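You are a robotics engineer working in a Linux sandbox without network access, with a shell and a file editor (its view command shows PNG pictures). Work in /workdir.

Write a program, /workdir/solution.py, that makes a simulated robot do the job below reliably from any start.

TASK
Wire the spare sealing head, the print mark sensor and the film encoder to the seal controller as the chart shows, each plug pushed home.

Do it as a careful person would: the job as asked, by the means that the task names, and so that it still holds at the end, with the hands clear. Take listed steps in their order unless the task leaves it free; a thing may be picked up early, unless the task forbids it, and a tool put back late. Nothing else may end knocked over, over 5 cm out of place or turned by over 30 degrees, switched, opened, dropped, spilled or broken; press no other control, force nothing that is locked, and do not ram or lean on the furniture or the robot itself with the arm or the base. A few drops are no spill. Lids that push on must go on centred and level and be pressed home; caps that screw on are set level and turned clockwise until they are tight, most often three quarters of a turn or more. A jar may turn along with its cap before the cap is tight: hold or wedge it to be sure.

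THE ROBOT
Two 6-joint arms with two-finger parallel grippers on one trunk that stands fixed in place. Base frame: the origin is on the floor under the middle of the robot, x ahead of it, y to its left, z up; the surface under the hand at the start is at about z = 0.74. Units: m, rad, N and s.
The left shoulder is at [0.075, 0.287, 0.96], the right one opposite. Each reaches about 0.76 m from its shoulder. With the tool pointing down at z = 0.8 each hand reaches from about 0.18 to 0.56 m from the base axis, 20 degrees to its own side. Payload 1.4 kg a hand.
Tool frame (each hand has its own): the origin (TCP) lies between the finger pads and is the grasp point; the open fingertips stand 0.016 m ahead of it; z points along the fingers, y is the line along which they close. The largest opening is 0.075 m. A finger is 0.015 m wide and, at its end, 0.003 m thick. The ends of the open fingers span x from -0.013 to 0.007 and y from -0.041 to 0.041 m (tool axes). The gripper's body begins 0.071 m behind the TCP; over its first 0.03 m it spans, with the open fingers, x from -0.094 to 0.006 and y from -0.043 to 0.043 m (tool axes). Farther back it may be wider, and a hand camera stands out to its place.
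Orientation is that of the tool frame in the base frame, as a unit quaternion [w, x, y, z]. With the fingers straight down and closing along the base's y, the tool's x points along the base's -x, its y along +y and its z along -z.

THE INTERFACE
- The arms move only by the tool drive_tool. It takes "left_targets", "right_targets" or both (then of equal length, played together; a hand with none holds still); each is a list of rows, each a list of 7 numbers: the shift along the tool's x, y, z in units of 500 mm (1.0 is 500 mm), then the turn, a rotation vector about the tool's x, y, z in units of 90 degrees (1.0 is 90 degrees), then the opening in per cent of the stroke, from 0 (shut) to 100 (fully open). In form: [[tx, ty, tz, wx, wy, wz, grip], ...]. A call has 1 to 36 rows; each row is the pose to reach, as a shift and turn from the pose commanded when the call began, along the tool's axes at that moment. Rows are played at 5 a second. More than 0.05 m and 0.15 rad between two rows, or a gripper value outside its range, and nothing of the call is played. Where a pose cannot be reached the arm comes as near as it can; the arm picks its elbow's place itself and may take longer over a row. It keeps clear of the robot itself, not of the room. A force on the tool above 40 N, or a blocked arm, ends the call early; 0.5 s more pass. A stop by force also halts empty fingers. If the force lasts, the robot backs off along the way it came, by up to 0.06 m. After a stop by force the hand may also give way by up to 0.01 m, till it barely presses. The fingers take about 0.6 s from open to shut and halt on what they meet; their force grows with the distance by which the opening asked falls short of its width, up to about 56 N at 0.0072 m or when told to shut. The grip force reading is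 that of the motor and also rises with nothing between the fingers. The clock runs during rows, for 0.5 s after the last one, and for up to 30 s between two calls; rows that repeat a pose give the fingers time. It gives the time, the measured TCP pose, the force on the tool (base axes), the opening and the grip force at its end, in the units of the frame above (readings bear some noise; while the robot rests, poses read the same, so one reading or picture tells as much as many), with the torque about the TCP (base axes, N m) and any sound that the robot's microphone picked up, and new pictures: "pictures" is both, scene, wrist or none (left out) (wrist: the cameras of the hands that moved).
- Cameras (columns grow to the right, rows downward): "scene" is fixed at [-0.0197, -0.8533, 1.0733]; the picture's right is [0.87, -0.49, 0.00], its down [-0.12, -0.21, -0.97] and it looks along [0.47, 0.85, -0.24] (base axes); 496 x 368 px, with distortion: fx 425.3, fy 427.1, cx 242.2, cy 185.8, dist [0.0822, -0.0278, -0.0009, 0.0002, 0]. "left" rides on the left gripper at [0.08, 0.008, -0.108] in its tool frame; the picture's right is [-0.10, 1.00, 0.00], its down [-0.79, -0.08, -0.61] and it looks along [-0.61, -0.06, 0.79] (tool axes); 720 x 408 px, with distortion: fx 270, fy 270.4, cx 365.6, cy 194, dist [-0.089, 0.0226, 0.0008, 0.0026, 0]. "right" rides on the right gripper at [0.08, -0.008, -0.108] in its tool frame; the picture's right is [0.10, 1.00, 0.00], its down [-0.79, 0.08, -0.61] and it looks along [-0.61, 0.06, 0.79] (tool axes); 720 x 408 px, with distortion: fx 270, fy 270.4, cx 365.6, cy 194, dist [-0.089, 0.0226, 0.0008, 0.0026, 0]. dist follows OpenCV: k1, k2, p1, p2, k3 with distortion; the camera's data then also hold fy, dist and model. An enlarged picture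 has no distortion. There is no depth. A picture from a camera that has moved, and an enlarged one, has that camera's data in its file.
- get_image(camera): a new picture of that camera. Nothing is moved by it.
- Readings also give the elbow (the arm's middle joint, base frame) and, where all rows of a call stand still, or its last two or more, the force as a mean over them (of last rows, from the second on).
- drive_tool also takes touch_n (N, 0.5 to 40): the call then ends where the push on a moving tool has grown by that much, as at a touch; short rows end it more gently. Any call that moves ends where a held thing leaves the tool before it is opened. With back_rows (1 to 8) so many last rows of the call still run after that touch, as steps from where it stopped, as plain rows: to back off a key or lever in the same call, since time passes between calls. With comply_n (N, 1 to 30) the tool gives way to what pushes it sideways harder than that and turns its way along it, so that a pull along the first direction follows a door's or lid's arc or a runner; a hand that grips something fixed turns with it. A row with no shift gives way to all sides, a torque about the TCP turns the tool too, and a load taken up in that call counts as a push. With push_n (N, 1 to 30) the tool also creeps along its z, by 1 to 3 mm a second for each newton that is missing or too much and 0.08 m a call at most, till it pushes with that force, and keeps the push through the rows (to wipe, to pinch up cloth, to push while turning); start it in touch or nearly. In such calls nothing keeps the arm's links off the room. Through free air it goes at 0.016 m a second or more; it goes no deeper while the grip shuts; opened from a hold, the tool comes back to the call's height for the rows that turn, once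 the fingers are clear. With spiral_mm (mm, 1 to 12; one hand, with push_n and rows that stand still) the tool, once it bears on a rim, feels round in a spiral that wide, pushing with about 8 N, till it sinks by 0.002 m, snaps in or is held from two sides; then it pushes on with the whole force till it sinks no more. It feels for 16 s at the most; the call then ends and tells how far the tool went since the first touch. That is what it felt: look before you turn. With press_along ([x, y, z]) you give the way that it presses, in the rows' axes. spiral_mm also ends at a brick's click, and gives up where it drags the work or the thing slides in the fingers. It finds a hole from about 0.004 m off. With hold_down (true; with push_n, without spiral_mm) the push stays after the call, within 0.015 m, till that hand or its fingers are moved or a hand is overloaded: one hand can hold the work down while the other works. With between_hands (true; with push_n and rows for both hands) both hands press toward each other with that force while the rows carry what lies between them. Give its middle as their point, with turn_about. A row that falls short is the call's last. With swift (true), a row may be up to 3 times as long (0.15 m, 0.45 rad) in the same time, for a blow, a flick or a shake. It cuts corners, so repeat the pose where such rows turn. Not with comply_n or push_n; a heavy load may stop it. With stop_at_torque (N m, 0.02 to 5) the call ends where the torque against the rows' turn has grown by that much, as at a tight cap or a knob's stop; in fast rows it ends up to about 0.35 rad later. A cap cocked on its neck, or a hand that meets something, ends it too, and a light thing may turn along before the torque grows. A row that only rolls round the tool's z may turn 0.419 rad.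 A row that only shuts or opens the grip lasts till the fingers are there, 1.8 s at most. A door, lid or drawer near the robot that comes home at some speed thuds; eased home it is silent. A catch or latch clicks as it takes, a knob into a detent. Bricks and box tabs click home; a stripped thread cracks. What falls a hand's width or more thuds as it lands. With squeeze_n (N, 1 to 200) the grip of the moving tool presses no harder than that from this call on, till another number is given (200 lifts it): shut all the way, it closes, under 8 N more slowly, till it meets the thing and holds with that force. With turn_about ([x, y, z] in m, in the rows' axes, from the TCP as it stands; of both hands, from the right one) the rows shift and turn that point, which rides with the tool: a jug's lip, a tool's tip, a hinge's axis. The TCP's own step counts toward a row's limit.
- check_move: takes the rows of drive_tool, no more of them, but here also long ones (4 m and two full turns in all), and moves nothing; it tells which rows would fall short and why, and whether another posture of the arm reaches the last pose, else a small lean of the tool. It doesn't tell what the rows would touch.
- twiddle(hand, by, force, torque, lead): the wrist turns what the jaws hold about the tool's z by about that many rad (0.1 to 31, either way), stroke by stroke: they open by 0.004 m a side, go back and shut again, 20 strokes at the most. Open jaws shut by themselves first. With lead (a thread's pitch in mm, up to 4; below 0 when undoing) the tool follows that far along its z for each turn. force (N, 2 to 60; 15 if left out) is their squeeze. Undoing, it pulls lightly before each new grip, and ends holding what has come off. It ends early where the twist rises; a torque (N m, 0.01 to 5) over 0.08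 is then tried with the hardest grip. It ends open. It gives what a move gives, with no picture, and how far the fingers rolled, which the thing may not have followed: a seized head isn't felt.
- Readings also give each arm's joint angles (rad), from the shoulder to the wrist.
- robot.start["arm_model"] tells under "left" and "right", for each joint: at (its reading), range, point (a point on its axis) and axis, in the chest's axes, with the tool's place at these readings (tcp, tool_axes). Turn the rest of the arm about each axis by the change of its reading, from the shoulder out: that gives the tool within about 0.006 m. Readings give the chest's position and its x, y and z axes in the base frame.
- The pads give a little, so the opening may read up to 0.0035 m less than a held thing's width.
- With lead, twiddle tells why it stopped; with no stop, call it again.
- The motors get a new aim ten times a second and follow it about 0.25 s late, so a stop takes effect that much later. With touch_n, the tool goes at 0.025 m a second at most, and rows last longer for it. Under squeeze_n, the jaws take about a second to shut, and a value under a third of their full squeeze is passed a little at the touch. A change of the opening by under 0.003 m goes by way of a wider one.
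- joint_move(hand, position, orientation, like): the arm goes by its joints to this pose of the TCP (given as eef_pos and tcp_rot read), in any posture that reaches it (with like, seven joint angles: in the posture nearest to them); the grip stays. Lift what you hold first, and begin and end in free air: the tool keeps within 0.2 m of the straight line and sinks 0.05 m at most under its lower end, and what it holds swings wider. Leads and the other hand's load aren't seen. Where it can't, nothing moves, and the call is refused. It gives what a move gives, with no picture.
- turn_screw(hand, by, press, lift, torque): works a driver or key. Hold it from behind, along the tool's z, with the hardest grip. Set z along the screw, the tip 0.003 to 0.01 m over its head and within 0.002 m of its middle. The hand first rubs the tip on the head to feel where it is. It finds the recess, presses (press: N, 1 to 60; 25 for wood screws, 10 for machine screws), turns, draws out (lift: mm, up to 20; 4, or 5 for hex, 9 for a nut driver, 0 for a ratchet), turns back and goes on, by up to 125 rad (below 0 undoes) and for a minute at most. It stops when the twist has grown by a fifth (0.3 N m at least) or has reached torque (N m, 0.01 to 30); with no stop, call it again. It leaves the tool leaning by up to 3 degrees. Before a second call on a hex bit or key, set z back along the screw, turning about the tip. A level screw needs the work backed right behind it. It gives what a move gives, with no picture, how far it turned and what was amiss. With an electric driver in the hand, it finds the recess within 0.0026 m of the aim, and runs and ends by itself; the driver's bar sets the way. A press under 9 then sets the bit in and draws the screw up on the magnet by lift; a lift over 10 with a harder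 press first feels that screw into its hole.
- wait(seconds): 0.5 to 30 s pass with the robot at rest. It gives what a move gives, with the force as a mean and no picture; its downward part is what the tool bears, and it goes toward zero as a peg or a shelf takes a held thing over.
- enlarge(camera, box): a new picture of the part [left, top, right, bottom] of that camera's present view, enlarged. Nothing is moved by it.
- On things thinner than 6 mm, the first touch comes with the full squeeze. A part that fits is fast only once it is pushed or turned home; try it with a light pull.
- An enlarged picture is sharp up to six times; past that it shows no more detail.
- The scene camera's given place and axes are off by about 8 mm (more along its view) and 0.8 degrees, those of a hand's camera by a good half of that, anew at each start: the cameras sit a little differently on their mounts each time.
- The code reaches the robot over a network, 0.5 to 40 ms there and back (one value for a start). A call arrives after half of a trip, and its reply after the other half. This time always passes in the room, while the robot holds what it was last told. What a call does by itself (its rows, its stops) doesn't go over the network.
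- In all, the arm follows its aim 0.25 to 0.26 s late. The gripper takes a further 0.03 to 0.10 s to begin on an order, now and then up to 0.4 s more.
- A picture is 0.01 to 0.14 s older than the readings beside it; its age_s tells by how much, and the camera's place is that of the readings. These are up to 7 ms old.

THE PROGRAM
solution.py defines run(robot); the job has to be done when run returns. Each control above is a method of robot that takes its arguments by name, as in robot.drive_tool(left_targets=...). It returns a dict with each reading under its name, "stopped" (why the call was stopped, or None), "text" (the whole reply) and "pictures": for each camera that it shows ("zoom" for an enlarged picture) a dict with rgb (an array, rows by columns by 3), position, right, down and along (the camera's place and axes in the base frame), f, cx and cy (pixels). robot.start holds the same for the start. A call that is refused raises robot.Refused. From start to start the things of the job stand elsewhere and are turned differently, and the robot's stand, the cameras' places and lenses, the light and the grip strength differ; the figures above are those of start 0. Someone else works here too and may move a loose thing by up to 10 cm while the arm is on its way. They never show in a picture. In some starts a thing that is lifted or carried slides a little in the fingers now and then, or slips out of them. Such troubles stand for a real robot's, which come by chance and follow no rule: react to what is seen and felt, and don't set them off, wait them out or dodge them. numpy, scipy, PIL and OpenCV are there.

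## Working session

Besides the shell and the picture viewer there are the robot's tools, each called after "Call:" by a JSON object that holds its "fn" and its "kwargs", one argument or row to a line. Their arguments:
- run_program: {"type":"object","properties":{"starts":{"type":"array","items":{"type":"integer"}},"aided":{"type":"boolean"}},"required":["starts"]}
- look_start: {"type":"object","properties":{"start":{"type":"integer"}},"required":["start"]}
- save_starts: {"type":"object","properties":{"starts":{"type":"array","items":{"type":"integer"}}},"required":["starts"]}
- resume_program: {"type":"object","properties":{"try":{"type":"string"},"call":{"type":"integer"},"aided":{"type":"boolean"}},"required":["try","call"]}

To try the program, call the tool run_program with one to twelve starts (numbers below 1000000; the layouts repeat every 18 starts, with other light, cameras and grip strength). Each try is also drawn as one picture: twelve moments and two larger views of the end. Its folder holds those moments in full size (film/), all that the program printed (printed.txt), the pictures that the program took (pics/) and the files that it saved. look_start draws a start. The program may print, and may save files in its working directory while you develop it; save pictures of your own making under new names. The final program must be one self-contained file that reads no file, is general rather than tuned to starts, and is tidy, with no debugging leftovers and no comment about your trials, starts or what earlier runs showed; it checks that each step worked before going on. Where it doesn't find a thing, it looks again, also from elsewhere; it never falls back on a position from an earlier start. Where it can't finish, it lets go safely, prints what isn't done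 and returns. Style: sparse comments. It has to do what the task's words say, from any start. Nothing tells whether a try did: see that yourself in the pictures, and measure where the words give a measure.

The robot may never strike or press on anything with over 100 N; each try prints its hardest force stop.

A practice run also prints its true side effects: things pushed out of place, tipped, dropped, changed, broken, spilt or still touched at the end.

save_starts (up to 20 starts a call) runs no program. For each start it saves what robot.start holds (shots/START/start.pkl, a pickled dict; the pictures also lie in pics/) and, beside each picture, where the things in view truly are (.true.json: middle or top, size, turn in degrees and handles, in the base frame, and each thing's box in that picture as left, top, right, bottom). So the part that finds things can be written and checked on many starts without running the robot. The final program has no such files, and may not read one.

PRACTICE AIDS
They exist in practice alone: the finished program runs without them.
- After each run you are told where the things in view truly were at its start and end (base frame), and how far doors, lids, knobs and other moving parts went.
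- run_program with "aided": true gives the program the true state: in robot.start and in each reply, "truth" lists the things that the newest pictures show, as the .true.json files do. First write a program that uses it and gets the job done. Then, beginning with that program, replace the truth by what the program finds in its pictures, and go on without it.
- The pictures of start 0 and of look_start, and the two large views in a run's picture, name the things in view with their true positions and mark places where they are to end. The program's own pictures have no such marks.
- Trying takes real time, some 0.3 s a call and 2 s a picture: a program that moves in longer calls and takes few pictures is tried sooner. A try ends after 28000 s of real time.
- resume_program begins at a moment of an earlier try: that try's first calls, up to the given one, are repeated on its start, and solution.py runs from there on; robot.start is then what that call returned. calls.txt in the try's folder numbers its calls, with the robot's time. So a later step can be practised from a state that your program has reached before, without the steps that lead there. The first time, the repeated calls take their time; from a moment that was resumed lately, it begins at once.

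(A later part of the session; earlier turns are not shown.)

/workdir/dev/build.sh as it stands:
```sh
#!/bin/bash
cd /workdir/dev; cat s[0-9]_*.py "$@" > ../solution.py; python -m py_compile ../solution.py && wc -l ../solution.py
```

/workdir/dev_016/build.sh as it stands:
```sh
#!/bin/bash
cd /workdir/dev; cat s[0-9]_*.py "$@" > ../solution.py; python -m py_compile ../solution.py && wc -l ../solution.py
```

```bash
cd /workdir/dev && cat s2_rig.py s3_kin.py s4_fingers.py s5_plug.py; cat tr.sh ed.py pv.py
```

```text
# ---------------------------------------------------------------- the devices

# The rig's frame lies on the controller's face at socket height: x into it, y to the left, z up. Sizes in mm.
SOCKET_Z = 37.5
PAINT = {"red": (160, 35, 35), "green": (40, 105, 55), "blue": (40, 75, 150), "yellow": (185, 140, 30),
         "white": (165, 163, 158), "plate": (140, 140, 140), "grey": (95, 97, 100), "black": (35, 35, 35)}
DEVICES = {
    "head": dict(paint="red", y=260, half=74, top=60, sockets={"red": 295, "green": 225}),
    "controller": dict(paint="white", y=0, half=146, top=40,
                       sockets={"green": 105, "red": 35, "blue": -35, "yellow": -105}),
    "sensor": dict(paint="black", y=-212, half=34, top=60, sockets={"yellow": -212}),
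    "encoder": dict(paint="grey", y=-314.7, half=38, top=65, sockets={"blue": -314.7}),
}
HOLES = {"red": ((-9.5, 9.5), 3.1), "green": ((0,), 2.4), "yellow": ((0,), 3.45)}
SLOT = (6.8, 4.85)


def face_edges():
    """Edge points of the faces: places, outward and tangent directions, colour steps, least sizes."""
    rows = []

    def add(y, z, ny, nz, inner, outer):
        change = np.square(PAINT[outer]) - np.square(PAINT[inner])
        size = np.linalg.norm(change)
        if size > 1000:
            rows.append((0, y * MM, z * MM, 0, ny, nz, 0, -nz, ny, *(change / size), min(0.08, size / 400000)))

    def oblong(y, half, low, high, inner, below, beside, above, inset=0.0):
        for t in np.linspace(inset + 1 - half, half - inset - 1, int(half * 0.6) + 1):
            if below:
                add(y + t, low, 0, -1, inner, below)
            if above:
                add(y + t, high, 0, 1, inner, above)
        for t in np.linspace(low + inset + 1, high - inset - 1, int((high - low) * 0.4) + 1):
            for side in (-1, 1):
                add(y + side * half, t, side, 0, inner, beside)

    for device in DEVICES.values():
        body = device["paint"]
        for colour, y in device["sockets"].items():
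            oblong(y, 24, -15.8, 16.1, "plate", body, body, None, 2.5)
            oblong(y, 28, 18.2, 21.2, colour, body, body, "white")
            oblong(y, 28, 21.2, 33.85, "white", None, body, body)
            if colour == "blue":
                oblong(y, SLOT[0], -SLOT[1], SLOT[1], "black", "plate", "plate", "plate")
                continue
            centres, radius = HOLES[colour]
            for centre in centres:
                for a in np.arange(12) * 30 * DEG:
                    add(y + centre + radius * np.cos(a), radius * np.sin(a), np.cos(a), np.sin(a), "black", "plate")
    rows = np.array(rows)
    return rows[:, :3], rows[:, 3:9].reshape(-1, 2, 3), rows[:, 9:12], rows[:, 12]


def relief(image, valid):
    """Local contrast of a face drawn at 2 mm a pixel, with the colours stressed."""
    image, valid = np.log(image + 12), valid.astype(np.float32)
    image = (image + 2 * (image - image.mean(2, keepdims=True))) * valid[..., None]
    fine, coarse = (cv2.GaussianBlur(image, (0, 0), s) / (cv2.GaussianBlur(valid, (0, 0), s)[..., None] + 1e-4)
                    for s in (1, 5))
    return (fine - coarse) * valid[..., None]


def face_drawing(device):
    y, z = np.meshgrid(np.arange(device["half"], -device["half"], -0.5) - 0.25, np.arange(36, -36, -0.5) - 0.25)
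    image = np.zeros(y.shape + (3,), np.float32) + np.float32(PAINT[device["paint"]])
    for colour, middle in device["sockets"].items():
        d = np.abs(y + device["y"] - middle)
        image[(d < 24) & (np.abs(z) < 16)] = PAINT["plate"]
        image[(d < 28) & (z > 18) & (z < 34)] = PAINT["white"]
        image[(d < 28) & (z > 18) & (z < 21)] = PAINT[colour]
        image[(d < (13 if colour == "yellow" else 23)) & (z > 23) & (z < 31)] = PAINT["grey"]
        if colour == "blue":
            image[(d < SLOT[0]) & (np.abs(z) < SLOT[1])] = PAINT["black"]
        else:
            image[np.hypot(d - HOLES[colour][0][-1], z) < HOLES[colour][1]] = PAINT["black"]
    image = cv2.resize(image, None, fx=0.25, fy=0.25, interpolation=cv2.INTER_AREA)
    return relief(image, np.ones(image.shape[:2]))


FACE_POINTS, FACE_WAYS, FACE_STEPS, FACE_LEAST = face_edges()
DRAWINGS = {name: face_drawing(device) for name, device in DEVICES.items()}


def match_face(shot, name, guess, wide, high):
    """Slides a device's face within its plane; gives the best likeness and the rig's pose in the camera."""
    drawing = DRAWINGS[name]
    rows, columns = drawing.shape[0] + 2 * high, drawing.shape[1] + 2 * wide
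    y, z = np.meshgrid(DEVICES[name]["y"] + columns - 1 - 2 * np.arange(columns), rows - 1 - 2 * np.arange(rows))
    at = shot.pixels(apply(guess, np.stack([0 * y, y, z], -1) * MM))
    view = relief(shot.sample(at), shot.open_at(at))
    view += np.random.default_rng(0).normal(0, 0.02, view.shape).astype(np.float32)
    _, likeness, _, (i, j) = cv2.minMaxLoc(cv2.matchTemplate(view, drawing, cv2.TM_CCOEFF_NORMED))
    return likeness, guess @ pose((0, 2 * (wide - i) * MM, 2 * (high - j) * MM))


# ---------------------------------------------------------------- arm kinematics

JOINTS = [0, 1, 3, 4, 5, 6]


class Chain:
    def __init__(self, model, chest):
        self.at = np.array(model["at"])[JOINTS]
        self.limits = np.array(model["range"])[JOINTS]
        self.points = apply(chest, np.array(model["point"])[JOINTS])
        self.axes = unit(np.array(model["axis"])[JOINTS] @ chest[:3, :3].T)
        self.tool = chest @ pose(model["tcp"], Rotation.from_matrix(np.array(model["tool_axes"]).T).as_matrix())

    def forward(self, q):
        """The tool's pose, and each joint's point and axis."""
        T, points, axes = np.eye(4), np.zeros((6, 3)), np.zeros((6, 3))
        for i in range(6):
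            points[i], axes[i] = apply(T, self.points[i]), T[:3, :3] @ self.axes[i]
            R = rot(self.axes[i] * (q[i] - self.at[i]))
            T = T @ pose(self.points[i] - R @ self.points[i], R)
        return T @ self.tool, points, axes

    def solve(self, target, q):
        """Joint angles for a tool pose and their least distance from a limit (below 0: out of reach)."""
        q = np.array(q, float)
        for _ in range(40):
            T, points, axes = self.forward(q)
            miss = np.r_[target[:3, 3] - T[:3, 3], 0.3 * rotvec(target[:3, :3] @ T[:3, :3].T)]
            if np.linalg.norm(miss) < 2e-4:
                room = np.minimum(q - self.limits[:, 0], self.limits[:, 1] - q)
                return q, min(room.min(), (2.95 - q[2]) / 2, (q[2] - 0.3) / 3)
            J = np.r_[np.cross(axes, T[:3, 3] - points).T, 0.3 * axes.T]
            step = np.linalg.solve(J.T @ J + 1e-5 * np.eye(6), J.T @ miss)
            q += step * min(1, 0.4 / np.abs(step).max())
            q[2], q[5] = np.clip(q[2], 0.1, 3.05), wrap(q[5])
        return q, -1 - np.linalg.norm(miss)

    def loads(self, q):
        """Rough torques of the arm's weight about its joints (N m)."""
        T, points, axes = self.forward(q)
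        masses = ((1, 1.2, (points[1] + points[2]) / 2), (2, 1.0, (points[2] + points[3]) / 2),
                  (3, 0.4, points[4]), (5, 0.9, apply(T, (-0.04, 0, -0.12))))
        return np.array([sum(axes[i] @ np.cross(centre - points[i], (0, 0, -9.8 * mass))
                             for link, mass, centre in masses if link >= i) for i in range(6)])


# ---------------------------------------------------------------- the fingers in the picture

def on_finger(points, side, width):
    """Tool coordinates of (x, thickness, height over the tip) in mm."""
    x, thickness, height = np.array(points, float).T
    return np.stack([x * MM, side * (width / 2 + thickness * MM), (16 - height) * MM], -1)


def finger_edges(width):
    lines = (((6, 3.1, 1.5), (6, 7.3, 25), 10, (0, 1, 0)), ((6, 7.9, 28), (6, 13.8, 42), 6, (0, 1, 0)),
             ((6, 1.4, 0), (6, 2.5, 0), 4, (0, 0, 1)), ((3, 0, 0.2), (-3, 0, 0.2), 5, (0, 0, 1)),
             ((-7, 0, 2), (-29, 0.7, 25), 12, (-1, 0, 0.7)))
    points, ways = [], []
    for side in (-1, 1):
        for a, b, count, outward in lines:
            line = on_finger(np.linspace(a, b, count), side, width)
            points.append(line)
            ways += [[unit(np.multiply(outward, (1.0, side, 1))), unit(line[1] - line[0])]] * count
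    return np.vstack(points), np.array(ways)


FINGER = ((0, -6, 3.1), (26, -30, 7.5), (44, -46, 14), (76, -82, 28))


def gripper_parts(width):
    """Convex pieces of the gripper in the tool's frame."""
    parts = [np.array([(x, y, z) for x in (-0.094, 0.008) for y in (-0.045, 0.045) for z in (-0.068, -0.1)])]
    for side in (-1, 1):
        for pair in zip(FINGER, FINGER[1:]):
            corners = [(x, t, h) for h, front, thick in pair for x, t in ((6, 0), (6, thick), (front, 0), (front, 3))]
            parts.append(on_finger(corners, side, width))
    return parts


def cover(shot, parts, grow):
    """A mask of convex parts given in the camera's axes."""
    mask = np.zeros(shot.rgb.shape[:2], np.uint8)
    for corners in parts:
        dense = (corners[:, None] + corners[None]).reshape(-1, 3) / 2
        dense = dense[dense[:, 2] > 0.02]
        if len(dense) > 2:
            cv2.fillConvexPoly(mask, cv2.convexHull(np.clip(shot.pixels(dense), -9e3, 9e3).astype(np.int32)), 1)
    return cv2.dilate(mask, np.ones((2 * grow + 1,) * 2, np.uint8))


def find_mount(wide, close, given, width):
    """The camera's true pose on the tool, from the fingers' outline; None if that is not seen."""
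    points, ways = finger_edges(width)
    tool = inv(given)
    seen, turned = apply(tool, points), ways @ tool[:3, :3].T
    brighter = np.full((len(points), 3), 3 ** -0.5)
    normal = wide.find_edges(seen, turned, brighter, 1, 0)[1]
    steps = np.arange(-18, 19) * MM
    shifts = np.stack(np.meshgrid(steps[3:-3], steps[3:-3], steps[::2]), -1).reshape(-1, 3)
    at, grey = wide.pixels(seen + shifts[:, None]), np.log(wide.image.mean(2) + 20)
    contrast = np.minimum(wide.sample(at + 1.5 * normal, grey) - wide.sample(at - 1.5 * normal, grey), 0.6)
    start = np.r_[shifts[contrast.mean(1).argmax()] @ tool[:3, :3], 0, 0, 0]

    def measure(x, reach):
        T = tool @ twist(x)
        found, across, size = close.find_edges(apply(T, points), ways @ T[:3, :3].T, brighter, reach, 0.1)
        return (lambda x: np.sum((close.pixels(apply(tool @ twist(x), points)) - found) * across, 1),
                np.minimum(size / 0.25, 1))

    x, _, misses = fit_edges(measure, np.diag([0.006 ** 2] * 3 + [0.006 ** 2] * 3), (6, 4, 3, 2), start)
    if min(np.mean(np.abs(half) < 0.7) for half in np.split(misses, 2)) < 0.3:
        return None
    return inv(tool @ twist(x))


# ---------------------------------------------------------------- the plugs

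# A plug's frame lies on the front of its body: x along the pins, z up. Length, width, height and pins in mm.
PLUGS = {"red": (32, 34, 16, 19), "green": (32, 16, 14, 14), "blue": (32, 16, 15, 13), "yellow": (32, 15, 15, 10)}
ROUNDING = 3 * MM
SLEEVE = (12.0, 4.9, 3.2)


def tint(image, colour):
    """How strongly the pixels have a lead's colour: about 0.5 on it, below 0.1 elsewhere."""
    r, g, b = np.moveaxis(image, -1, 0)
    if colour == "red":
        excess = r - np.maximum(1.6 * g, b + 0.5 * g)
    elif colour == "green":
        excess = 1.5 * (g - np.maximum(r, b))
    elif colour == "blue":
        excess = b - np.maximum(1.3 * r, g)
    else:
        excess = np.minimum(1.5 * np.minimum(g - b - 0.15 * r, 1.6 * (g - 0.45 * r)), 3 * (r - g) + 0.3 * r)
    return excess / (image.max(-1) + 15)


def leads_in(shot, colours=COLOURS):
    return (np.max([tint(shot.image, colour) for colour in colours], 0) > 0.2).astype(np.float32)


def bridged_tint(shot, colour):
    """A picture's tint, carried on under other leads that lie across."""
    own = tint(shot.image, colour)
    across = cv2.dilate(leads_in(shot, set(COLOURS) - {colour}), np.ones((3, 3)))
    return np.maximum(own, across * cv2.morphologyEx(own, cv2.MORPH_CLOSE, np.ones((9, 9))))


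def box_corners(low, high):
    return np.array([(x, y, z) for x in (low[0], high[0]) for y in (low[1], high[1]) for z in (low[2], high[2])])


def plug_box(colour):
    length, width, height, _ = np.array(PLUGS[colour]) * MM
    return np.array([-length, -width / 2, -height / 2]), np.array([0, width / 2, height / 2])


def sleeve_points(colour):
    a = np.arange(12) * 30 * DEG
    rings = [(PLUGS[colour][0], SLEEVE[1]), (PLUGS[colour][0] + SLEEVE[0], SLEEVE[2])]
    return np.vstack([np.c_[0 * a - back, radius * np.cos(a), radius * np.sin(a)] for back, radius in rings]) * MM


def outline(corners, radius, eye):
    """Outline points of a rounded convex body as seen from the eye, with their outward directions."""
    view = unit(corners.mean(0) - eye)
    across = unit(np.cross(view, (0.3, 0.5, 0.8)))
    plane = (corners - eye) @ np.c_[across, np.cross(view, across)] / ((corners - eye) @ view)[:, None]
    hull = corners[cv2.convexHull(np.float32(1000 * plane), returnPoints=False)[:, 0]]
    ends = np.roll(hull, -1, 0)
    spans = np.cross(ends - hull, unit(hull - eye))
    normals = unit(spans) * np.sign(np.sum(spans * (hull - corners.mean(0))))
    points, outward = [], []
    for start, end, span, normal, following in zip(hull, ends, spans, normals, np.roll(normals, -1, 0)):
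        count = int(np.linalg.norm(span) / MM + 0.5)
        points += [start + (end - start) * (k + 0.5) / count for k in range(count)]
        outward += [normal] * count
        count = int(np.linalg.norm(following - normal) * radius / MM + 0.5)
        points += [end] * count
        outward += [unit(normal + (following - normal) * (k + 0.5) / count) for k in range(count)]
    return np.array(points) + radius * np.array(outward), np.array(outward)


def within(points, edge, outward):
    """Which points appear inside an outline."""
    return np.all(points @ outward.T < np.sum(edge * outward, 1) + 0.3 * MM, 1)


def plug_outline(colour, eye):
    """The visible outline of body and sleeve: points, outward directions, and which are the sleeve's."""
    low, high = plug_box(colour)
    body = outline(box_corners(low + ROUNDING, high - ROUNDING), ROUNDING, eye)
    sleeve = outline(sleeve_points(colour), 0, eye)
    behind = eye[0] < low[0]
    shown = np.r_[~(within(body[0], *sleeve) & behind), ~within(sleeve[0], *body) | behind]
    dark = np.arange(len(shown)) >= len(body[0])
    return np.r_[body[0], sleeve[0]][shown], np.r_[body[1], sleeve[1]][shown], dark[shown]


def edge_likeness(inner, outer, colour, dark):
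    """How much the colours on either side look like the edge of a plug's body, or of its sleeve."""
    own, other = (np.clip(tint(side, colour) / 0.3, 0, 1) for side in (inner, outer))
    rise = np.log((outer.max(-1) + 12) / (inner.max(-1) + 12))
    body = np.maximum(own - other, 0.8 * np.minimum(np.abs(rise), 0.6) * np.clip(own + 0.5 - 1.5 * other, 0, 1))
    return np.clip(np.where(dark, np.minimum(1.5 * rise, 1) * (1 - own), body), 0, 1)


def plug_edges(shot, colour, seen, reach):
    """The model's outline points with the pixels found for them, the directions across and the weights."""
    points, outward, dark = plug_outline(colour, inv(seen)[:3, 3])
    tangent = np.cross(outward, unit(points - inv(seen)[:3, 3]))
    at, across, profile = shot.profiles(apply(seen, points), np.stack([outward, tangent], 1) @ seen[:3, :3].T, reach + 3)
    shown = 255 * profile ** (1 / 2.2)
    likeness = edge_likeness(shown[:, :-6], shown[:, 6:], colour, dark[:, None])
    step = np.linalg.norm(profile[:, 2:] - profile[:, :-2], axis=2)[:, 1:-1]
    shift, weights = best_peaks(step, likeness * step[:, 1:-1] / (step.max(1, keepdims=True) + 1e-9))
    weights *= (weights > 0.15) * shot.inside(at)
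    return points, at + shift[:, None] * across, across, weights


def search_plug(shot, colour, guess, prior):
    """The likeliest of many poses drawn round a guess, as a twist from it."""
    points, outward, dark = plug_outline(colour, inv(guess)[:3, 3])
    random, middle, spread = np.random.default_rng(0), np.zeros(6), prior
    for margin in (1.6 * MM, 1.0 * MM, 0.6 * MM, 0.4 * MM):
        x = random.multivariate_normal(middle, spread, 500)
        inner, outer = (shot.sample(shot.pixels(apply(guess, p + np.cross(x[:, None, 3:], p) + x[:, None, :3])))
                        for p in (points - margin * outward, points + margin * outward))
        score = edge_likeness(inner, outer, colour, dark).mean(1) - 0.002 * np.sum(x @ np.linalg.inv(prior) * x, 1)
        best = x[np.argsort(-score)[:25]]
        middle, spread = best.mean(0), 1.5 * np.cov(best.T) + 0.002 * prior
    return middle


def fit_plug(shot, colour, guess, spread):
    """The plug's pose in the camera, and the share of its outline that agrees; spread in mm and degrees."""
    def measure(x, reach):
        points, found, across, weights = plug_edges(shot, colour, guess @ twist(x), reach)
        return lambda x: np.sum((shot.pixels(apply(guess @ twist(x), points)) - found) * across, 1), weights

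    prior = np.diag(np.multiply(spread, [MM] * 3 + [DEG] * 3) ** 2)
    x, _, misses = fit_edges(measure, prior, (5, 3, 2, 2), search_plug(shot, colour, guess, prior))
    return guess @ twist(x), np.mean(np.abs(misses) < 1)


def plug_likeness(shot, shade, colour, poses):
    """For poses in the camera: coloured body, plain surroundings, dark sleeve and the cable behind it."""
    length, width, height, _ = PLUGS[colour]
    grid = np.array([(x, y, z) for x in np.linspace(2 - length, -2, 5) for y in (2 - width / 2, 0, width / 2 - 2)
                     for z in (2 - height / 2, height / 2 - 1)])
    ring = np.array([(4, y, 0) for y in np.linspace(-0.4, 0.4, 5) * width] + [(-length - 6, -9, 0), (-length - 6, 9, 0)] +
                    [(x, s * (width / 2 + 6), 0) for x in np.linspace(-length, 0, 5) for s in (-1, 1)])
    sleeve = np.array([(-length - back, 0, 0.5) for back in (6, 8, 10)])
    cable = np.array([(-length - back, 0, 0) for back in (15, 18, 21)])

    def read(points, image):
        at = shot.pixels(np.einsum("nij,kj->nki", poses[:, :3, :3], points * MM) + poses[:, None, :3, 3])
        return shot.sample(at, image) * shot.inside(at, 0)

    level = np.median(read(ring, shot.image.max(2)), 1, keepdims=True) + 1
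    dark = np.clip(2 - 2.8 * read(sleeve, shot.image.max(2)) / level, 0, 1) * (1 - read(sleeve, shade))
    return 0.6 * (read(grid, shade).mean(1) - read(ring, shade).mean(1)) + 0.25 * dark.mean(1) + 0.15 * read(cable, shade).mean(1)


def lying_plugs(shot, colour, rig):
    """Plugs of a colour on the table before the devices, as (likeness, pose), the best first."""
    z = TABLE + PLUGS[colour][2] / 2 * MM
    x, y = np.meshgrid(rig[0, 3] + np.arange(-0.3, 0.05, MM), rig[1, 3] + np.arange(-0.65, 0.65, MM), indexing="ij")
    floor = np.stack([x, y, z + 0 * x], -1)
    seen = apply(inv(shot.camera), floor)
    at = shot.pixels(seen)
    usable = shot.open_at(at) & (seen[..., 2] > 0.5 * np.abs(seen[..., :2]).max(-1)) & (apply(inv(rig), floor)[..., 0] < 0)
    shade = np.clip(bridged_tint(shot, colour) / 0.3, 0, 1)
    mask = (usable & (shot.sample(at, shade) > 0.67)).astype(np.uint8)
    thickness = cv2.distanceTransform(cv2.morphologyEx(mask, cv2.MORPH_CLOSE, np.ones((3, 3))), cv2.DIST_L2, 5)
    count, labels = cv2.connectedComponents((thickness > 0.38 * min(PLUGS[colour][:2])).astype(np.uint8))
    plugs = []
    for label in range(1, count):
        middle = np.average(floor[labels == label], 0, thickness[labels == label] ** 4)
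        poses = np.array([flat(*middle, yaw) @ pose((PLUGS[colour][0] / 2 * MM + dx, dy, 0))
                          for yaw in np.arange(0, 360, 6) * DEG
                          for dx in np.arange(-6, 7, 2) * MM for dy in np.arange(-4, 5, 2) * MM])
        likeness = plug_likeness(shot, shade, colour, inv(shot.camera) @ poses)
        if likeness.max() > 0.5:
            plugs.append((likeness.max(), poses[likeness.argmax()]))
    return sorted(plugs, key=lambda plug: -plug[0])
#!/bin/bash
sed 's/  */ /g; s/ mm / /g; s/ deg#[0-9]*//; s/ deg//; s/\[ /[/g; s/ \]/]/g; s/held \([0-9.]*\) \[[^]]*\] \[[^]]*\] rig/h\1 rig/' | cut -c1-130
def sub(f,a,b):
    s=open(f).read(); assert s.count(a)==1,(f,a,s.count(a)); open(f,'w').write(s.replace(a,b))
def between(f,a,b,new):
    s=open(f).read(); i=s.index(a); j=s.index(b,i) if b else len(s); open(f,'w').write(s[:i]+new+s[j:])
"""pv.py RUN COLS SCALE idx... : montage of the pictures taken at (or last before) these log indices"""
import sys,pickle,glob,cv2,numpy as np
from mont import mont
def files(run):
    L=pickle.load(open(f'/workdir/runs/{run}/log.pkl','rb'))
    F=sorted(f for f in glob.glob(f'/workdir/runs/{run}/pics/*.png') if not f.split('/')[-1].startswith('000'))
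    F.sort(key=lambda f:int(f.split('/')[-1].split('_')[0]))
    I=[i for i,l in enumerate(L) if l[0] in('get_image','enlarge')]
    return L,dict(zip(I,F))
if __name__=='__main__':
    L,M=files(sys.argv[1]); ims=[]
    for a in sys.argv[4:]:
        k=max(i for i in M if i<=int(a)); im=np.ascontiguousarray(cv2.imread(M[k])[::-1,::-1])
        if im.shape[1]!=720: im=cv2.resize(im,(720,408),interpolation=cv2.INTER_AREA)
        cv2.putText(im,'%d %s'%(k,M[k].split('_')[-1][:-4]),(5,15),0,0.5,(0,255,255),1); ims.append(im)
    mont(ims,int(sys.argv[2]),'../my/m.png',float(sys.argv[3]))
```

```bash
cd /workdir/dev && sed -i 's/^CAP = 4/CAP = 8/' d_log.py && ./build.sh d_log.py && python -m pyflakes ../solution.py 2>&1 | head; mkdir -p /workdir/dev_018 && cp s*.py d_log.py /workdir/dev_018/
```

```text
1450 ../solution.py
python3.13: No module named pyflakes
```

Call:
{"fn": "run_program", "kwargs": {
  "starts": [1,3,6,8,10,11,13,14,16,17,2,7]
}}

```text
start 1: the program ran to its end; ended at 462 s after 303 calls; force stops 0; side effects: none; picture: runs/018_start1/film.png
truly, at the start (base frame, m): green probe lead middle [0.41, 0.036, 0.743]; green plug middle [0.374, 0.261, 0.747], turned 6.0 degrees; green plug middle [0.446, -0.189, 0.747], turned -171.0 degrees; red heater lead middle [0.385, 0.062, 0.745]; red plug middle [0.431, 0.286, 0.748], turned -11.0 degrees; red plug middle [0.343, -0.163, 0.748], turned 170.0 degrees; blue encoder lead middle [0.303, -0.179, 0.743]; blue plug middle [0.266, 0.044, 0.747], turned 9.0 degrees; blue plug middle [0.34, -0.403, 0.747], turned -171.0 degrees; yellow eye lead middle [0.355, -0.086, 0.743]; yellow plug middle [0.348, 0.138, 0.747], turned 2.0 degrees; yellow plug middle [0.364, -0.311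, 0.747], turned -178.0 degrees
truly, at the end (base frame, m): green probe lead middle [0.411, 0.094, 0.755]; green plug middle [0.46, 0.165, 0.778], turned -90.0 degrees; green plug middle [0.46, 0.045, 0.778], turned -89.0 degrees; red heater lead middle [0.364, 0.084, 0.758]; red plug middle [0.462, 0.235, 0.778], turned -90.0 degrees; red plug middle [0.462, -0.025, 0.778], turned -90.0 degrees; blue encoder lead middle [0.36, -0.236, 0.762]; blue plug middle [0.459, -0.095, 0.778], turned -90.0 degrees; blue plug middle [0.459, -0.375, 0.778], turned -90.0 degrees; yellow eye lead middle [0.34, -0.215, 0.756]; yellow plug middle [0.458, -0.165, 0.778], turned -91.0 degrees; yellow plug middle [0.458, -0.272, 0.778], turned -90.0 degrees
seated 8 steps 10 t 461 real 1272

start 3: the program ran to its end; ended at 509 s after 359 calls; force stops 0; side effects: none; picture: runs/018_start3/film.png
truly, at the start (base frame, m): green probe lead middle [0.438, 0.155, 0.743]; green plug middle [0.44, 0.382, 0.747], turned 0.0 degrees; green plug middle [0.439, -0.072, 0.747], turned -178.0 degrees; red heater lead middle [0.344, 0.143, 0.743]; red plug middle [0.356, 0.373, 0.748], turned -3.0 degrees; red plug middle [0.331, -0.086, 0.748], turned 177.0 degrees; blue encoder lead middle [0.3, -0.011, 0.743]; blue plug middle [0.289, 0.216, 0.747], turned 3.0 degrees; blue plug middle [0.312, -0.237, 0.747], turned -177.0 degrees; yellow eye lead middle [0.409, -0.043, 0.743]; yellow plug middle [0.382, 0.18, 0.747], turned 8.0 degrees; yellow plug middle [0.444, -0.266, 0.747], turned -172.0 degrees
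truly, at the end (base frame, m): green probe lead middle [0.384, 0.197, 0.76]; green plug middle [0.46, 0.265, 0.778], turned -90.0 degrees; green plug middle [0.46, 0.144, 0.778], turned -89.0 degrees; red heater lead middle [0.356, 0.204, 0.758]; red plug middle [0.462, 0.335, 0.778], turned -90.0 degrees; red plug middle [0.462, 0.075, 0.778], turned -90.0 degrees; blue encoder lead middle [0.366, -0.133, 0.764]; blue plug middle [0.46, 0.005, 0.778], turned -90.0 degrees; blue plug middle [0.459, -0.275, 0.778], turned -90.0 degrees; yellow eye lead middle [0.34, -0.118, 0.756]; yellow plug middle [0.458, -0.065, 0.778], turned -90.0 degrees; yellow plug middle [0.458, -0.172, 0.778], turned -90.0 degrees
seated 8 steps 10 t 509 real 1455

start 6: the program ran to its end; ended at 627 s after 460 calls; force stops 0; side effects: none; picture: runs/018_start6/film.png
truly, at the start (base frame, m): green probe lead middle [0.396, -0.063, 0.743]; green plug middle [0.364, 0.162, 0.747], turned 9.0 degrees; green plug middle [0.433, -0.287, 0.747], turned -170.0 degrees; red heater lead middle [0.335, 0.012, 0.743]; red plug middle [0.344, 0.241, 0.748], turned -2.0 degrees; red plug middle [0.304, -0.215, 0.748], turned 168.0 degrees; blue encoder lead middle [0.274, -0.168, 0.743]; blue plug middle [0.291, 0.058, 0.747], turned -4.0 degrees; blue plug middle [0.256, -0.394, 0.747], turned 176.0 degrees; yellow eye lead middle [0.349, -0.209, 0.743]; yellow plug middle [0.361, 0.016, 0.747], turned -2.0 degrees; yellow plug middle [0.333, -0.433, 0.747], turned 176.0 degrees
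truly, at the end (base frame, m): green probe lead middle [0.413, 0.019, 0.759]; green plug middle [0.46, 0.115, 0.778], turned -90.0 degrees; green plug middle [0.46, -0.005, 0.778], turned -90.0 degrees; red heater lead middle [0.357, 0.054, 0.758]; red plug middle [0.462, 0.185, 0.778], turned -90.0 degrees; red plug middle [0.462, -0.075, 0.778], turned -90.0 degrees; blue encoder lead middle [0.36, -0.286, 0.762]; blue plug middle [0.459, -0.145, 0.778], turned -90.0 degrees; blue plug middle [0.459, -0.425, 0.778], turned -90.0 degrees; yellow eye lead middle [0.34, -0.266, 0.756]; yellow plug middle [0.458, -0.215, 0.778], turned -90.0 degrees; yellow plug middle [0.457, -0.322, 0.778], turned -91.0 degrees
Setback: the plug does not go in.
seated 8 steps 12 t 626 real 1626

start 8: the program ran to its end; ended at 844 s after 515 calls; force stops 0; side effects: none; picture: runs/018_start8/film.png
truly, at the start (base frame, m): green probe lead middle [0.437, -0.11, 0.743]; green plug middle [0.438, 0.116, 0.747], turned 0.0 degrees; green plug middle [0.436, -0.337, 0.747], turned 180.0 degrees; red heater lead middle [0.31, -0.046, 0.744]; red plug middle [0.275, 0.181, 0.748], turned 6.0 degrees; red plug middle [0.358, -0.27, 0.748], turned -165.0 degrees; blue encoder lead middle [0.397, -0.254, 0.743]; blue plug middle [0.351, -0.034, 0.751], turned 10.0 degrees; blue plug middle [0.45, -0.474, 0.747], turned -167.0 degrees; yellow eye lead middle [0.337, -0.141, 0.743]; yellow plug middle [0.357, 0.083, 0.747], turned -5.0 degrees; yellow plug middle [0.317, -0.365, 0.747], turned 174.0 degrees
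truly, at the end (base frame, m): green probe lead middle [0.387, 0.064, 0.751]; green plug middle [0.475, 0.24, 0.747], turned -37.0 degrees; green plug middle [0.46, -0.005, 0.778], turned -90.0 degrees; red heater lead middle [0.356, 0.054, 0.758]; red plug middle [0.462, 0.185, 0.778], turned -90.0 degrees; red plug middle [0.462, -0.075, 0.778], turned -90.0 degrees; blue encoder lead middle [0.362, -0.286, 0.757]; blue plug middle [0.459, -0.145, 0.778], turned -92.0 degrees; blue plug middle [0.459, -0.425, 0.778], turned -90.0 degrees; yellow eye lead middle [0.34, -0.259, 0.757]; yellow plug middle [0.458, -0.215, 0.778], turned -90.0 degrees; yellow plug middle [0.458, -0.322, 0.778], turned -90.0 degrees
Setback: there is no room to take the plug.
Setback: there is no room to take the plug.
Setback: there is no room to take the plug.
Setback: there is no room to take the plug.
Setback: there is no room to take the plug.
Setback: there is no room to take the plug.
seated 7 steps 15 t 844 real 1973

start 10: the program ran to its end; ended at 491 s after 335 calls; force stops 0; side effects: none; picture: runs/018_start10/film.png
truly, at the start (base frame, m): green probe lead middle [0.424, 0.109, 0.743]; green plug middle [0.433, 0.336, 0.747], turned -2.0 degrees; green plug middle [0.415, -0.118, 0.747], turned 178.0 degrees; red heater lead middle [0.33, 0.159, 0.743]; red plug middle [0.33, 0.388, 0.748], turned 1.0 degrees; red plug middle [0.304, -0.068, 0.748], turned 166.0 degrees; blue encoder lead middle [0.264, 0.094, 0.743]; blue plug middle [0.259, 0.32, 0.747], turned 1.0 degrees; blue plug middle [0.27, -0.133, 0.747], turned -179.0 degrees; yellow eye lead middle [0.361, 0.034, 0.743]; yellow plug middle [0.388, 0.257, 0.747], turned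 -7.0 degrees; yellow plug middle [0.333, -0.189, 0.747], turned 173.0 degrees
truly, at the end (base frame, m): green probe lead middle [0.405, 0.176, 0.759]; green plug middle [0.46, 0.265, 0.778], turned -90.0 degrees; green plug middle [0.46, 0.145, 0.778], turned -90.0 degrees; red heater lead middle [0.356, 0.204, 0.758]; red plug middle [0.462, 0.334, 0.778], turned -89.0 degrees; red plug middle [0.462, 0.075, 0.778], turned -90.0 degrees; blue encoder lead middle [0.359, -0.135, 0.762]; blue plug middle [0.459, 0.005, 0.778], turned -90.0 degrees; blue plug middle [0.459, -0.275, 0.778], turned -91.0 degrees; yellow eye lead middle [0.34, -0.117, 0.756]; yellow plug middle [0.458, -0.065, 0.778], turned -90.0 degrees; yellow plug middle [0.458, -0.172, 0.778], turned -90.0 degrees
seated 8 steps 10 t 490 real 1318

start 11: the program ran to its end; ended at 505 s after 376 calls; force stops 0; side effects: none; picture: runs/018_start11/film.png
truly, at the start (base frame, m): green probe lead middle [0.412, 0.109, 0.743]; green plug middle [0.393, 0.335, 0.747], turned 6.0 degrees; green plug middle [0.45, -0.113, 0.747], turned -164.0 degrees; red heater lead middle [0.301, 0.038, 0.743]; red plug middle [0.293, 0.267, 0.748], turned 2.0 degrees; red plug middle [0.309, -0.192, 0.748], turned -178.0 degrees; blue encoder lead middle [0.334, -0.136, 0.743]; blue plug middle [0.345, 0.09, 0.747], turned -3.0 degrees; blue plug middle [0.324, -0.362, 0.747], turned 177.0 degrees; yellow eye lead middle [0.429, -0.135, 0.743]; yellow plug middle [0.449, 0.088, 0.747], turned -3.0 degrees; yellow plug middle [0.408, -0.358, 0.747], turned 177.0 degrees
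truly, at the end (base frame, m): green probe lead middle [0.34, 0.159, 0.757]; green plug middle [0.46, 0.215, 0.778], turned -90.0 degrees; green plug middle [0.46, 0.095, 0.778], turned -90.0 degrees; red heater lead middle [0.355, 0.153, 0.762]; red plug middle [0.462, 0.285, 0.778], turned -90.0 degrees; red plug middle [0.462, 0.025, 0.778], turned -90.0 degrees; blue encoder lead middle [0.36, -0.186, 0.763]; blue plug middle [0.459, -0.045, 0.778], turned -90.0 degrees; blue plug middle [0.459, -0.325, 0.778], turned -90.0 degrees; yellow eye lead middle [0.34, -0.166, 0.756]; yellow plug middle [0.458, -0.115, 0.778], turned -91.0 degrees; yellow plug middle [0.458, -0.222, 0.778], turned -91.0 degrees
seated 8 steps 10 t 505 real 1357

start 13: the program ran to its end; ended at 468 s after 312 calls; force stops 0; side effects: none; picture: runs/018_start13/film.png
truly, at the start (base frame, m): green probe lead middle [0.454, 0.084, 0.743]; green plug middle [0.444, 0.309, 0.747], turned 0.0 degrees; green plug middle [0.5, -0.137, 0.747], turned -163.0 degrees; red heater lead middle [0.389, 0.1, 0.743]; red plug middle [0.391, 0.33, 0.748], turned 0.0 degrees; red plug middle [0.387, -0.129, 0.748], turned 180.0 degrees; blue encoder lead middle [0.327, 0.069, 0.743]; blue plug middle [0.338, 0.295, 0.747], turned -3.0 degrees; blue plug middle [0.316, -0.157, 0.747], turned 177.0 degrees; yellow eye lead middle [0.424, -0.094, 0.743]; yellow plug middle [0.407, 0.13, 0.747], turned 5.0 degrees; yellow plug middle [0.443, -0.318, 0.747], turned -175.0 degrees
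truly, at the end (base frame, m): green probe lead middle [0.413, 0.186, 0.758]; green plug middle [0.51, 0.265, 0.778], turned -91.0 degrees; green plug middle [0.51, 0.145, 0.778], turned -89.0 degrees; red heater lead middle [0.405, 0.204, 0.758]; red plug middle [0.512, 0.335, 0.778], turned -90.0 degrees; red plug middle [0.512, 0.075, 0.778], turned -90.0 degrees; blue encoder lead middle [0.41, -0.136, 0.762]; blue plug middle [0.509, 0.005, 0.778], turned -90.0 degrees; blue plug middle [0.509, -0.275, 0.778], turned -90.0 degrees; yellow eye lead middle [0.39, -0.117, 0.756]; yellow plug middle [0.508, -0.065, 0.778], turned -90.0 degrees; yellow plug middle [0.508, -0.172, 0.778], turned -90.0 degrees
seated 8 steps 10 t 468 real 1259

start 14: the program ran to its end; ended at 480 s after 341 calls; force stops 0; side effects: none; picture: runs/018_start14/film.png
truly, at the start (base frame, m): green probe lead middle [0.479, -0.004, 0.743]; green plug middle [0.461, 0.222, 0.747], turned 5.0 degrees; green plug middle [0.497, -0.231, 0.747], turned -175.0 degrees; red heater lead middle [0.389, 0.009, 0.743]; red plug middle [0.386, 0.239, 0.748], turned 1.0 degrees; red plug middle [0.392, -0.22, 0.748], turned -179.0 degrees; blue encoder lead middle [0.324, -0.128, 0.743]; blue plug middle [0.342, 0.098, 0.747], turned -5.0 degrees; blue plug middle [0.306, -0.354, 0.747], turned 175.0 degrees; yellow eye lead middle [0.449, -0.08, 0.743]; yellow plug middle [0.416, 0.142, 0.747], turned 8.0 degrees; yellow plug middle [0.482, -0.303, 0.747], turned -172.0 degrees
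truly, at the end (base frame, m): green probe lead middle [0.397, 0.119, 0.758]; green plug middle [0.51, 0.165, 0.778], turned -90.0 degrees; green plug middle [0.51, 0.045, 0.778], turned -90.0 degrees; red heater lead middle [0.405, 0.103, 0.763]; red plug middle [0.513, 0.235, 0.778], turned -90.0 degrees; red plug middle [0.512, -0.025, 0.778], turned -90.0 degrees; blue encoder lead middle [0.409, -0.235, 0.762]; blue plug middle [0.509, -0.095, 0.778], turned -90.0 degrees; blue plug middle [0.509, -0.375, 0.778], turned -91.0 degrees; yellow eye lead middle [0.39, -0.218, 0.756]; yellow plug middle [0.508, -0.165, 0.778], turned -90.0 degrees; yellow plug middle [0.507, -0.272, 0.777], turned -90.0 degrees
seated 8 steps 10 t 480 real 1342

start 16: the program ran to its end; ended at 498 s after 331 calls; force stops 0; side effects: none; picture: runs/018_start16/film.png
truly, at the start (base frame, m): green probe lead middle [0.418, 0.15, 0.743]; green plug middle [0.422, 0.377, 0.747], turned -1.0 degrees; green plug middle [0.413, -0.077, 0.747], turned 179.0 degrees; red heater lead middle [0.332, 0.125, 0.744]; red plug middle [0.315, 0.352, 0.748], turned 4.0 degrees; red plug middle [0.301, -0.098, 0.752], turned 160.0 degrees; blue encoder lead middle [0.308, -0.115, 0.743]; blue plug middle [0.274, 0.108, 0.747], turned 9.0 degrees; blue plug middle [0.342, -0.339, 0.747], turned -171.0 degrees; yellow eye lead middle [0.33, 0.007, 0.743]; yellow plug middle [0.299, 0.229, 0.747], turned 3.0 degrees; yellow plug middle [0.366, -0.214, 0.747], turned -172.0 degrees
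truly, at the end (base frame, m): green probe lead middle [0.34, 0.209, 0.757]; green plug middle [0.46, 0.265, 0.778], turned -90.0 degrees; green plug middle [0.46, 0.145, 0.778], turned -90.0 degrees; red heater lead middle [0.356, 0.205, 0.758]; red plug middle [0.462, 0.335, 0.778], turned -90.0 degrees; red plug middle [0.462, 0.075, 0.778], turned -90.0 degrees; blue encoder lead middle [0.359, -0.136, 0.763]; blue plug middle [0.46, 0.005, 0.778], turned -90.0 degrees; blue plug middle [0.459, -0.275, 0.778], turned -90.0 degrees; yellow eye lead middle [0.34, -0.118, 0.756]; yellow plug middle [0.458, -0.065, 0.778], turned -90.0 degrees; yellow plug middle [0.458, -0.172, 0.778], turned -90.0 degrees
seated 8 steps 10 t 498 real 1331

start 17: the program ran to its end; ended at 512 s after 388 calls; force stops 0; side effects: none; picture: runs/018_start17/film.png
truly, at the start (base frame, m): green probe lead middle [0.473, 0.096, 0.743]; green plug middle [0.459, 0.323, 0.747], turned 4.0 degrees; green plug middle [0.488, -0.13, 0.747], turned -176.0 degrees; red heater lead middle [0.372, 0.109, 0.744]; red plug middle [0.41, 0.335, 0.748], turned -7.0 degrees; red plug middle [0.307, -0.11, 0.748], turned 157.0 degrees; blue encoder lead middle [0.36, -0.039, 0.743]; blue plug middle [0.34, 0.187, 0.747], turned 5.0 degrees; blue plug middle [0.381, -0.264, 0.747], turned -173.0 degrees; yellow eye lead middle [0.427, -0.031, 0.743]; yellow plug middle [0.412, 0.193, 0.747], turned 4.0 degrees; yellow plug middle [0.441, -0.256, 0.747], turned -176.0 degrees
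truly, at the end (base frame, m): green probe lead middle [0.4, 0.203, 0.758]; green plug middle [0.51, 0.265, 0.778], turned -90.0 degrees; green plug middle [0.51, 0.145, 0.778], turned -90.0 degrees; red heater lead middle [0.405, 0.205, 0.762]; red plug middle [0.512, 0.335, 0.778], turned -90.0 degrees; red plug middle [0.512, 0.075, 0.778], turned -90.0 degrees; blue encoder lead middle [0.409, -0.135, 0.762]; blue plug middle [0.509, 0.005, 0.778], turned -91.0 degrees; blue plug middle [0.509, -0.275, 0.777], turned -90.0 degrees; yellow eye lead middle [0.39, -0.117, 0.756]; yellow plug middle [0.507, -0.065, 0.778], turned -91.0 degrees; yellow plug middle [0.508, -0.172, 0.778], turned -90.0 degrees
seated 8 steps 10 t 512 real 1400

start 2: the program ran to its end; ended at 562 s after 381 calls; force stops 0; side effects: none; picture: runs/018_start2/film.png
truly, at the start (base frame, m): green probe lead middle [0.428, 0.039, 0.743]; green plug middle [0.44, 0.265, 0.747], turned -3.0 degrees; green plug middle [0.417, -0.188, 0.747], turned 177.0 degrees; red heater lead middle [0.376, 0.174, 0.743]; red plug middle [0.413, 0.401, 0.748], turned -9.0 degrees; red plug middle [0.34, -0.053, 0.748], turned 171.0 degrees; blue encoder lead middle [0.295, 0.076, 0.743]; blue plug middle [0.288, 0.302, 0.747], turned 2.0 degrees; blue plug middle [0.303, -0.151, 0.747], turned -178.0 degrees; yellow eye lead middle [0.39, -0.084, 0.743]; yellow plug middle [0.361, 0.139, 0.748], turned 7.0 degrees; yellow plug middle [0.418, -0.307, 0.747], turned -173.0 degrees
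truly, at the end (base frame, m): green probe lead middle [0.414, 0.189, 0.757]; green plug middle [0.465, 0.378, 0.747], turned -20.0 degrees; green plug middle [0.46, 0.144, 0.778], turned -89.0 degrees; red heater lead middle [0.357, 0.205, 0.758]; red plug middle [0.463, 0.335, 0.778], turned -90.0 degrees; red plug middle [0.462, 0.075, 0.778], turned -90.0 degrees; blue encoder lead middle [0.359, -0.135, 0.763]; blue plug middle [0.46, 0.005, 0.778], turned -90.0 degrees; blue plug middle [0.459, -0.275, 0.778], turned -91.0 degrees; yellow eye lead middle [0.34, -0.118, 0.756]; yellow plug middle [0.458, -0.065, 0.778], turned -90.0 degrees; yellow plug middle [0.458, -0.172, 0.778], turned -90.0 degrees
Setback: there is no room to take the plug.
Setback: there is no room to take the plug.
Setback: there is no room to take the plug.
Setback: there is no room to take the plug.
Setback: there is no room to take the plug.
Setback: there is no room to take the plug.
seated 7 steps 15 t 562 real 1569

start 7: the program ran to its end; ended at 644 s after 491 calls; force stops 0; side effects: none; picture: runs/018_start7/film.png
truly, at the start (base frame, m): green probe lead middle [0.475, -0.065, 0.744]; green plug middle [0.478, 0.16, 0.747], turned 1.0 degrees; green plug middle [0.479, -0.29, 0.747], turned 180.0 degrees; red heater lead middle [0.387, 0.097, 0.743]; red plug middle [0.408, 0.325, 0.748], turned -15.0 degrees; red plug middle [0.378, -0.132, 0.748], turned 176.0 degrees; blue encoder lead middle [0.449, 0.025, 0.743]; blue plug middle [0.417, 0.249, 0.747], turned 3.0 degrees; blue plug middle [0.488, -0.197, 0.748], turned -168.0 degrees; yellow eye lead middle [0.407, -0.079, 0.743]; yellow plug middle [0.398, 0.146, 0.747], turned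 2.0 degrees; yellow plug middle [0.416, -0.303, 0.747], turned -178.0 degrees
truly, at the end (base frame, m): green probe lead middle [0.391, 0.164, 0.756]; green plug middle [0.51, 0.215, 0.778], turned -90.0 degrees; green plug middle [0.51, 0.095, 0.778], turned -90.0 degrees; red heater lead middle [0.406, 0.155, 0.759]; red plug middle [0.512, 0.285, 0.778], turned -90.0 degrees; red plug middle [0.512, 0.025, 0.778], turned -90.0 degrees; blue encoder lead middle [0.411, -0.185, 0.759]; blue plug middle [0.509, -0.045, 0.778], turned -90.0 degrees; blue plug middle [0.509, -0.325, 0.778], turned -91.0 degrees; yellow eye lead middle [0.39, -0.162, 0.756]; yellow plug middle [0.508, -0.115, 0.778], turned -90.0 degrees; yellow plug middle [0.508, -0.222, 0.778], turned -90.0 degrees
seated 8 steps 11 t 643 real 1711
```

```bash
cd /workdir/runs; for s in 8 2; do echo == $s; grep -E "STEP|survey|!!|grip|trouble" 018_start$s/trace.txt | cut -c1-170; done
```

```text
== 8
#18 survey y(158,-257,-96) y(117,196,84) g(38,-227,-84) b(24,-364,-72) r(198,291,96) g(36,228,90) r(117,-157,-72) b(122,75,102) 
#18 STEP connect 105 t=30
#22   grip 1.4 right y0 l9 t30 H32
#49 survey y(157,-257,-96) y(116,196,78) r(198,288,96) r(116,-157,-72) b(24,-364,-72) b(120,74,96) g(6,341,66) doubt
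#55 survey y(117,195,84) y(157,-256,-96) b(122,76,102) r(116,-157,-72) r(197,287,96) b(23,-365,-72) g(5,342,59) 
#55 STEP connect 35 t=103
#59   grip 0.0 right y0 l0 t30  50
#104 survey y(157,-256,-90) y(117,196,84) r(200,328,66) b(24,-364,-72) b(122,73,96) g(12,330,-120) doubt
#110 survey y(117,195,84) y(157,-256,-96) r(200,328,66) b(121,74,96) b(23,-367,-72) g(5,341,59) 
#110 STEP connect 225 t=184
!! Setback: there is no room to take the plug.
#112 survey y(157,-256,-96) y(116,196,84) r(200,328,66) b(24,-364,-72) b(122,73,96) g(6,342,66) doubt
#118 survey y(117,195,84) y(157,-256,-96) r(200,328,66) b(121,74,96) b(24,-364,-72) g(5,341,59) 
#118 STEP connect 225 t=222
!! Setback: there is no room to take the plug.
#120 survey y(157,-256,-96) r(200,328,66) y(118,196,84) b(24,-364,-72) b(120,74,96) g(6,342,66) doubt
#126 survey y(117,195,84) y(157,-257,-96) r(200,328,66) b(121,74,96) b(24,-364,-72) g(5,342,59) 
#126 STEP connect 225 t=258
!! Setback: there is no room to take the plug.
#128 survey y(157,-257,-96) y(116,196,84) r(200,328,66) b(24,-364,-72) b(122,73,96) g(6,342,66) doubt
#134 survey y(157,-256,-96) y(116,196,84) r(200,328,66) b(121,74,96) b(24,-364,-72) g(5,341,59) 
#134 STEP connect 295 t=287
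#137   grip 0.1 left y0 l0 t30  50
#166 survey y(158,-257,-96) y(118,196,84) b(24,-364,-72) g(5,342,59) b(121,72,96) doubt
#172 survey y(157,-256,-96) y(116,196,84) b(24,-364,-72) b(122,81,96) g(5,342,59) 
#172 STEP draw_out blue t=344
#175   grip 0.9 right y12 l9 t30  29
#186 survey y(157,-257,-96) y(118,196,84) b(120,-86,90) b(80,-540,-72) g(4,342,59) 
#186 STEP draw_out yellow t=367
#189   grip 0.0 right y0 l0 t30  31
#199 survey y(152,-84,78) b(121,-88,90) y(154,-536,-66) b(78,-539,-66) g(2,347,54) doubt
#205 survey y(153,-85,84) b(121,-89,90) y(154,-537,-66) b(78,-539,-66) g(2,347,54) doubt
#211 survey y(152,-86,84) b(120,-89,90) y(157,-534,-72) b(80,-537,-72) g(4,351,78) doubt
#211 STEP connect -35 t=422
#214   grip 0.0 right y0 l0 t30  32
#254 survey y(157,-85,72) b(112,-409,-72) y(154,-537,-66) g(2,347,54) doubt
#260 survey y(157,-86,78) b(112,-411,-72) y(154,-537,-66) g(2,347,54) doubt
#266 survey y(157,-86,78) b(113,-407,-72) y(156,-534,-72) g(0,349,48) 
#266 STEP connect -105 t=492
#269   grip 0.0 right y0 l0 t30  31
#294 survey y(167,-478,-84) b(112,-409,-72) g(2,347,54) doubt
#300 survey y(167,-478,-84) b(112,-409,-72) g(2,347,54) doubt
#306 survey b(113,-407,-72) y(164,-476,-84) g(0,349,48) 
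#306 STEP connect -212 t=547
#309   grip 0.0 right y0 l0 t30  31
#339 survey b(113,-409,-72) g(2,347,54) doubt
#345 survey b(112,-411,-72) g(2,347,54) doubt
#351 survey b(114,-407,-72) g(0,348,48) 
#351 STEP connect -314.7 t=603
#354   grip 0.0 right y0 l0 t30  32
#379 survey g(2,347,54) doubt
#385 survey g(2,347,54) doubt
#391 survey g(1,348,54) 
#391 STEP connect 225 t=655
!! Setback: there is no room to take the plug.
#393 survey g(2,347,54) doubt
#399 survey g(2,347,54) doubt
#405 survey g(0,349,48) 
#405 STEP connect 225 t=684
!! Setback: there is no room to take the plug.
#407 survey g(2,347,54) doubt
#413 survey g(2,347,54) doubt
#419 survey g(0,349,48) 
#419 STEP connect 225 t=713
!! Setback: there is no room to take the plug.
#421 survey g(2,347,54) doubt
#427 survey g(2,347,54) doubt
#433 survey g(0,349,48) 
#453 survey g(2,347,54) doubt
#459 survey g(2,347,54) doubt
#465 survey g(4,351,78) doubt
#485 survey g(2,347,54) doubt
#491 survey g(2,347,54) doubt
#497 survey g(0,349,54) 
== 2
#18 survey b(183,261,90) b(170,-191,-84) g(56,-228,-90) y(55,-348,-78) y(111,99,96) r(131,-89,-90) r(58,357,78) g(32,224,84) 
#18 STEP draw_out ('red', 'yellow') t=31
#21   grip 0.0 right y0 l0 t30  31
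#28   grip 0.0 left y0 l0 t30  50
#44 survey b(186,262,90) b(170,-190,-84) y(73,-84,78) g(57,-228,-90) y(81,-533,-66) r(121,86,-72) g(34,225,84) r(156,536,72) 
#44 STEP connect 105 t=83
#48   grip 0.3 left y0 l9 t30  32
#126 survey b(186,262,90) y(73,-82,78) b(170,-191,-84) y(81,-533,-66) r(121,86,-72) r(156,536,72) g(7,346,84) 
#126 STEP connect 35 t=165
#129   grip 0.0 left y0 l0 t30  50
#153 survey b(186,262,90) b(170,-190,-84) y(73,-82,78) y(81,-533,-66) r(165,405,90) g(9,339,66) 
#153 STEP connect 225 t=215
!! Setback: there is no room to take the plug.
#155 survey b(170,-190,-84) b(186,262,90) y(73,-82,78) y(81,-533,-66) r(163,405,90) g(7,339,66) 
#155 STEP connect 225 t=215
!! Setback: there is no room to take the plug.
#157 survey b(170,-190,-84) b(186,262,90) y(73,-82,78) y(81,-533,-66) r(165,405,90) g(9,340,66) 
#157 STEP connect 225 t=215
!! Setback: there is no room to take the plug.
#159 survey b(170,-190,-84) b(186,262,90) y(73,-82,78) y(81,-533,-66) r(163,405,90) g(9,340,66) 
#159 STEP connect 295 t=215
#162   grip 0.0 left y0 l0 t30  50
#188 survey b(171,-190,-84) b(186,261,90) y(73,-82,78) y(81,-533,-66) g(8,339,66) 
#188 STEP draw_out blue t=310
#191   grip 1.0 right y12 l0 t10  35
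#201 survey b(197,-81,90) y(73,-82,78) b(156,-533,-72) y(81,-533,-66) g(10,339,72) 
#201 STEP connect -105 t=340
#204   grip 0.0 right y0 l0 t30  31
#228 survey b(196,-81,90) y(92,-485,-66) b(156,-531,-72) g(8,339,66) 
#228 STEP connect -35 t=377
#231   grip 0.0 right y0 l0 t30  32
#259 survey b(176,-405,-84) y(92,-485,-72) g(7,340,66) 
#259 STEP connect -212 t=417
#262   grip 0.0 right y0 l0 t30  31
#287 survey b(194,-335,-66) g(8,339,66) 
#287 STEP connect -314.7 t=452
#290   grip 0.3 right y0 l-9 t30  32
#317 survey g(8,340,66) 
#317 STEP connect 225 t=487
!! Setback: there is no room to take the plug.
#319 survey g(8,340,66) 
#319 STEP connect 225 t=487
!! Setback: there is no room to take the plug.
#321 survey g(8,338,66) 
#321 STEP connect 225 t=487
!! Setback: there is no room to take the plug.
#323 survey g(8,338,66) 
#343 survey g(8,338,66) 
#363 survey g(10,339,72) 
```

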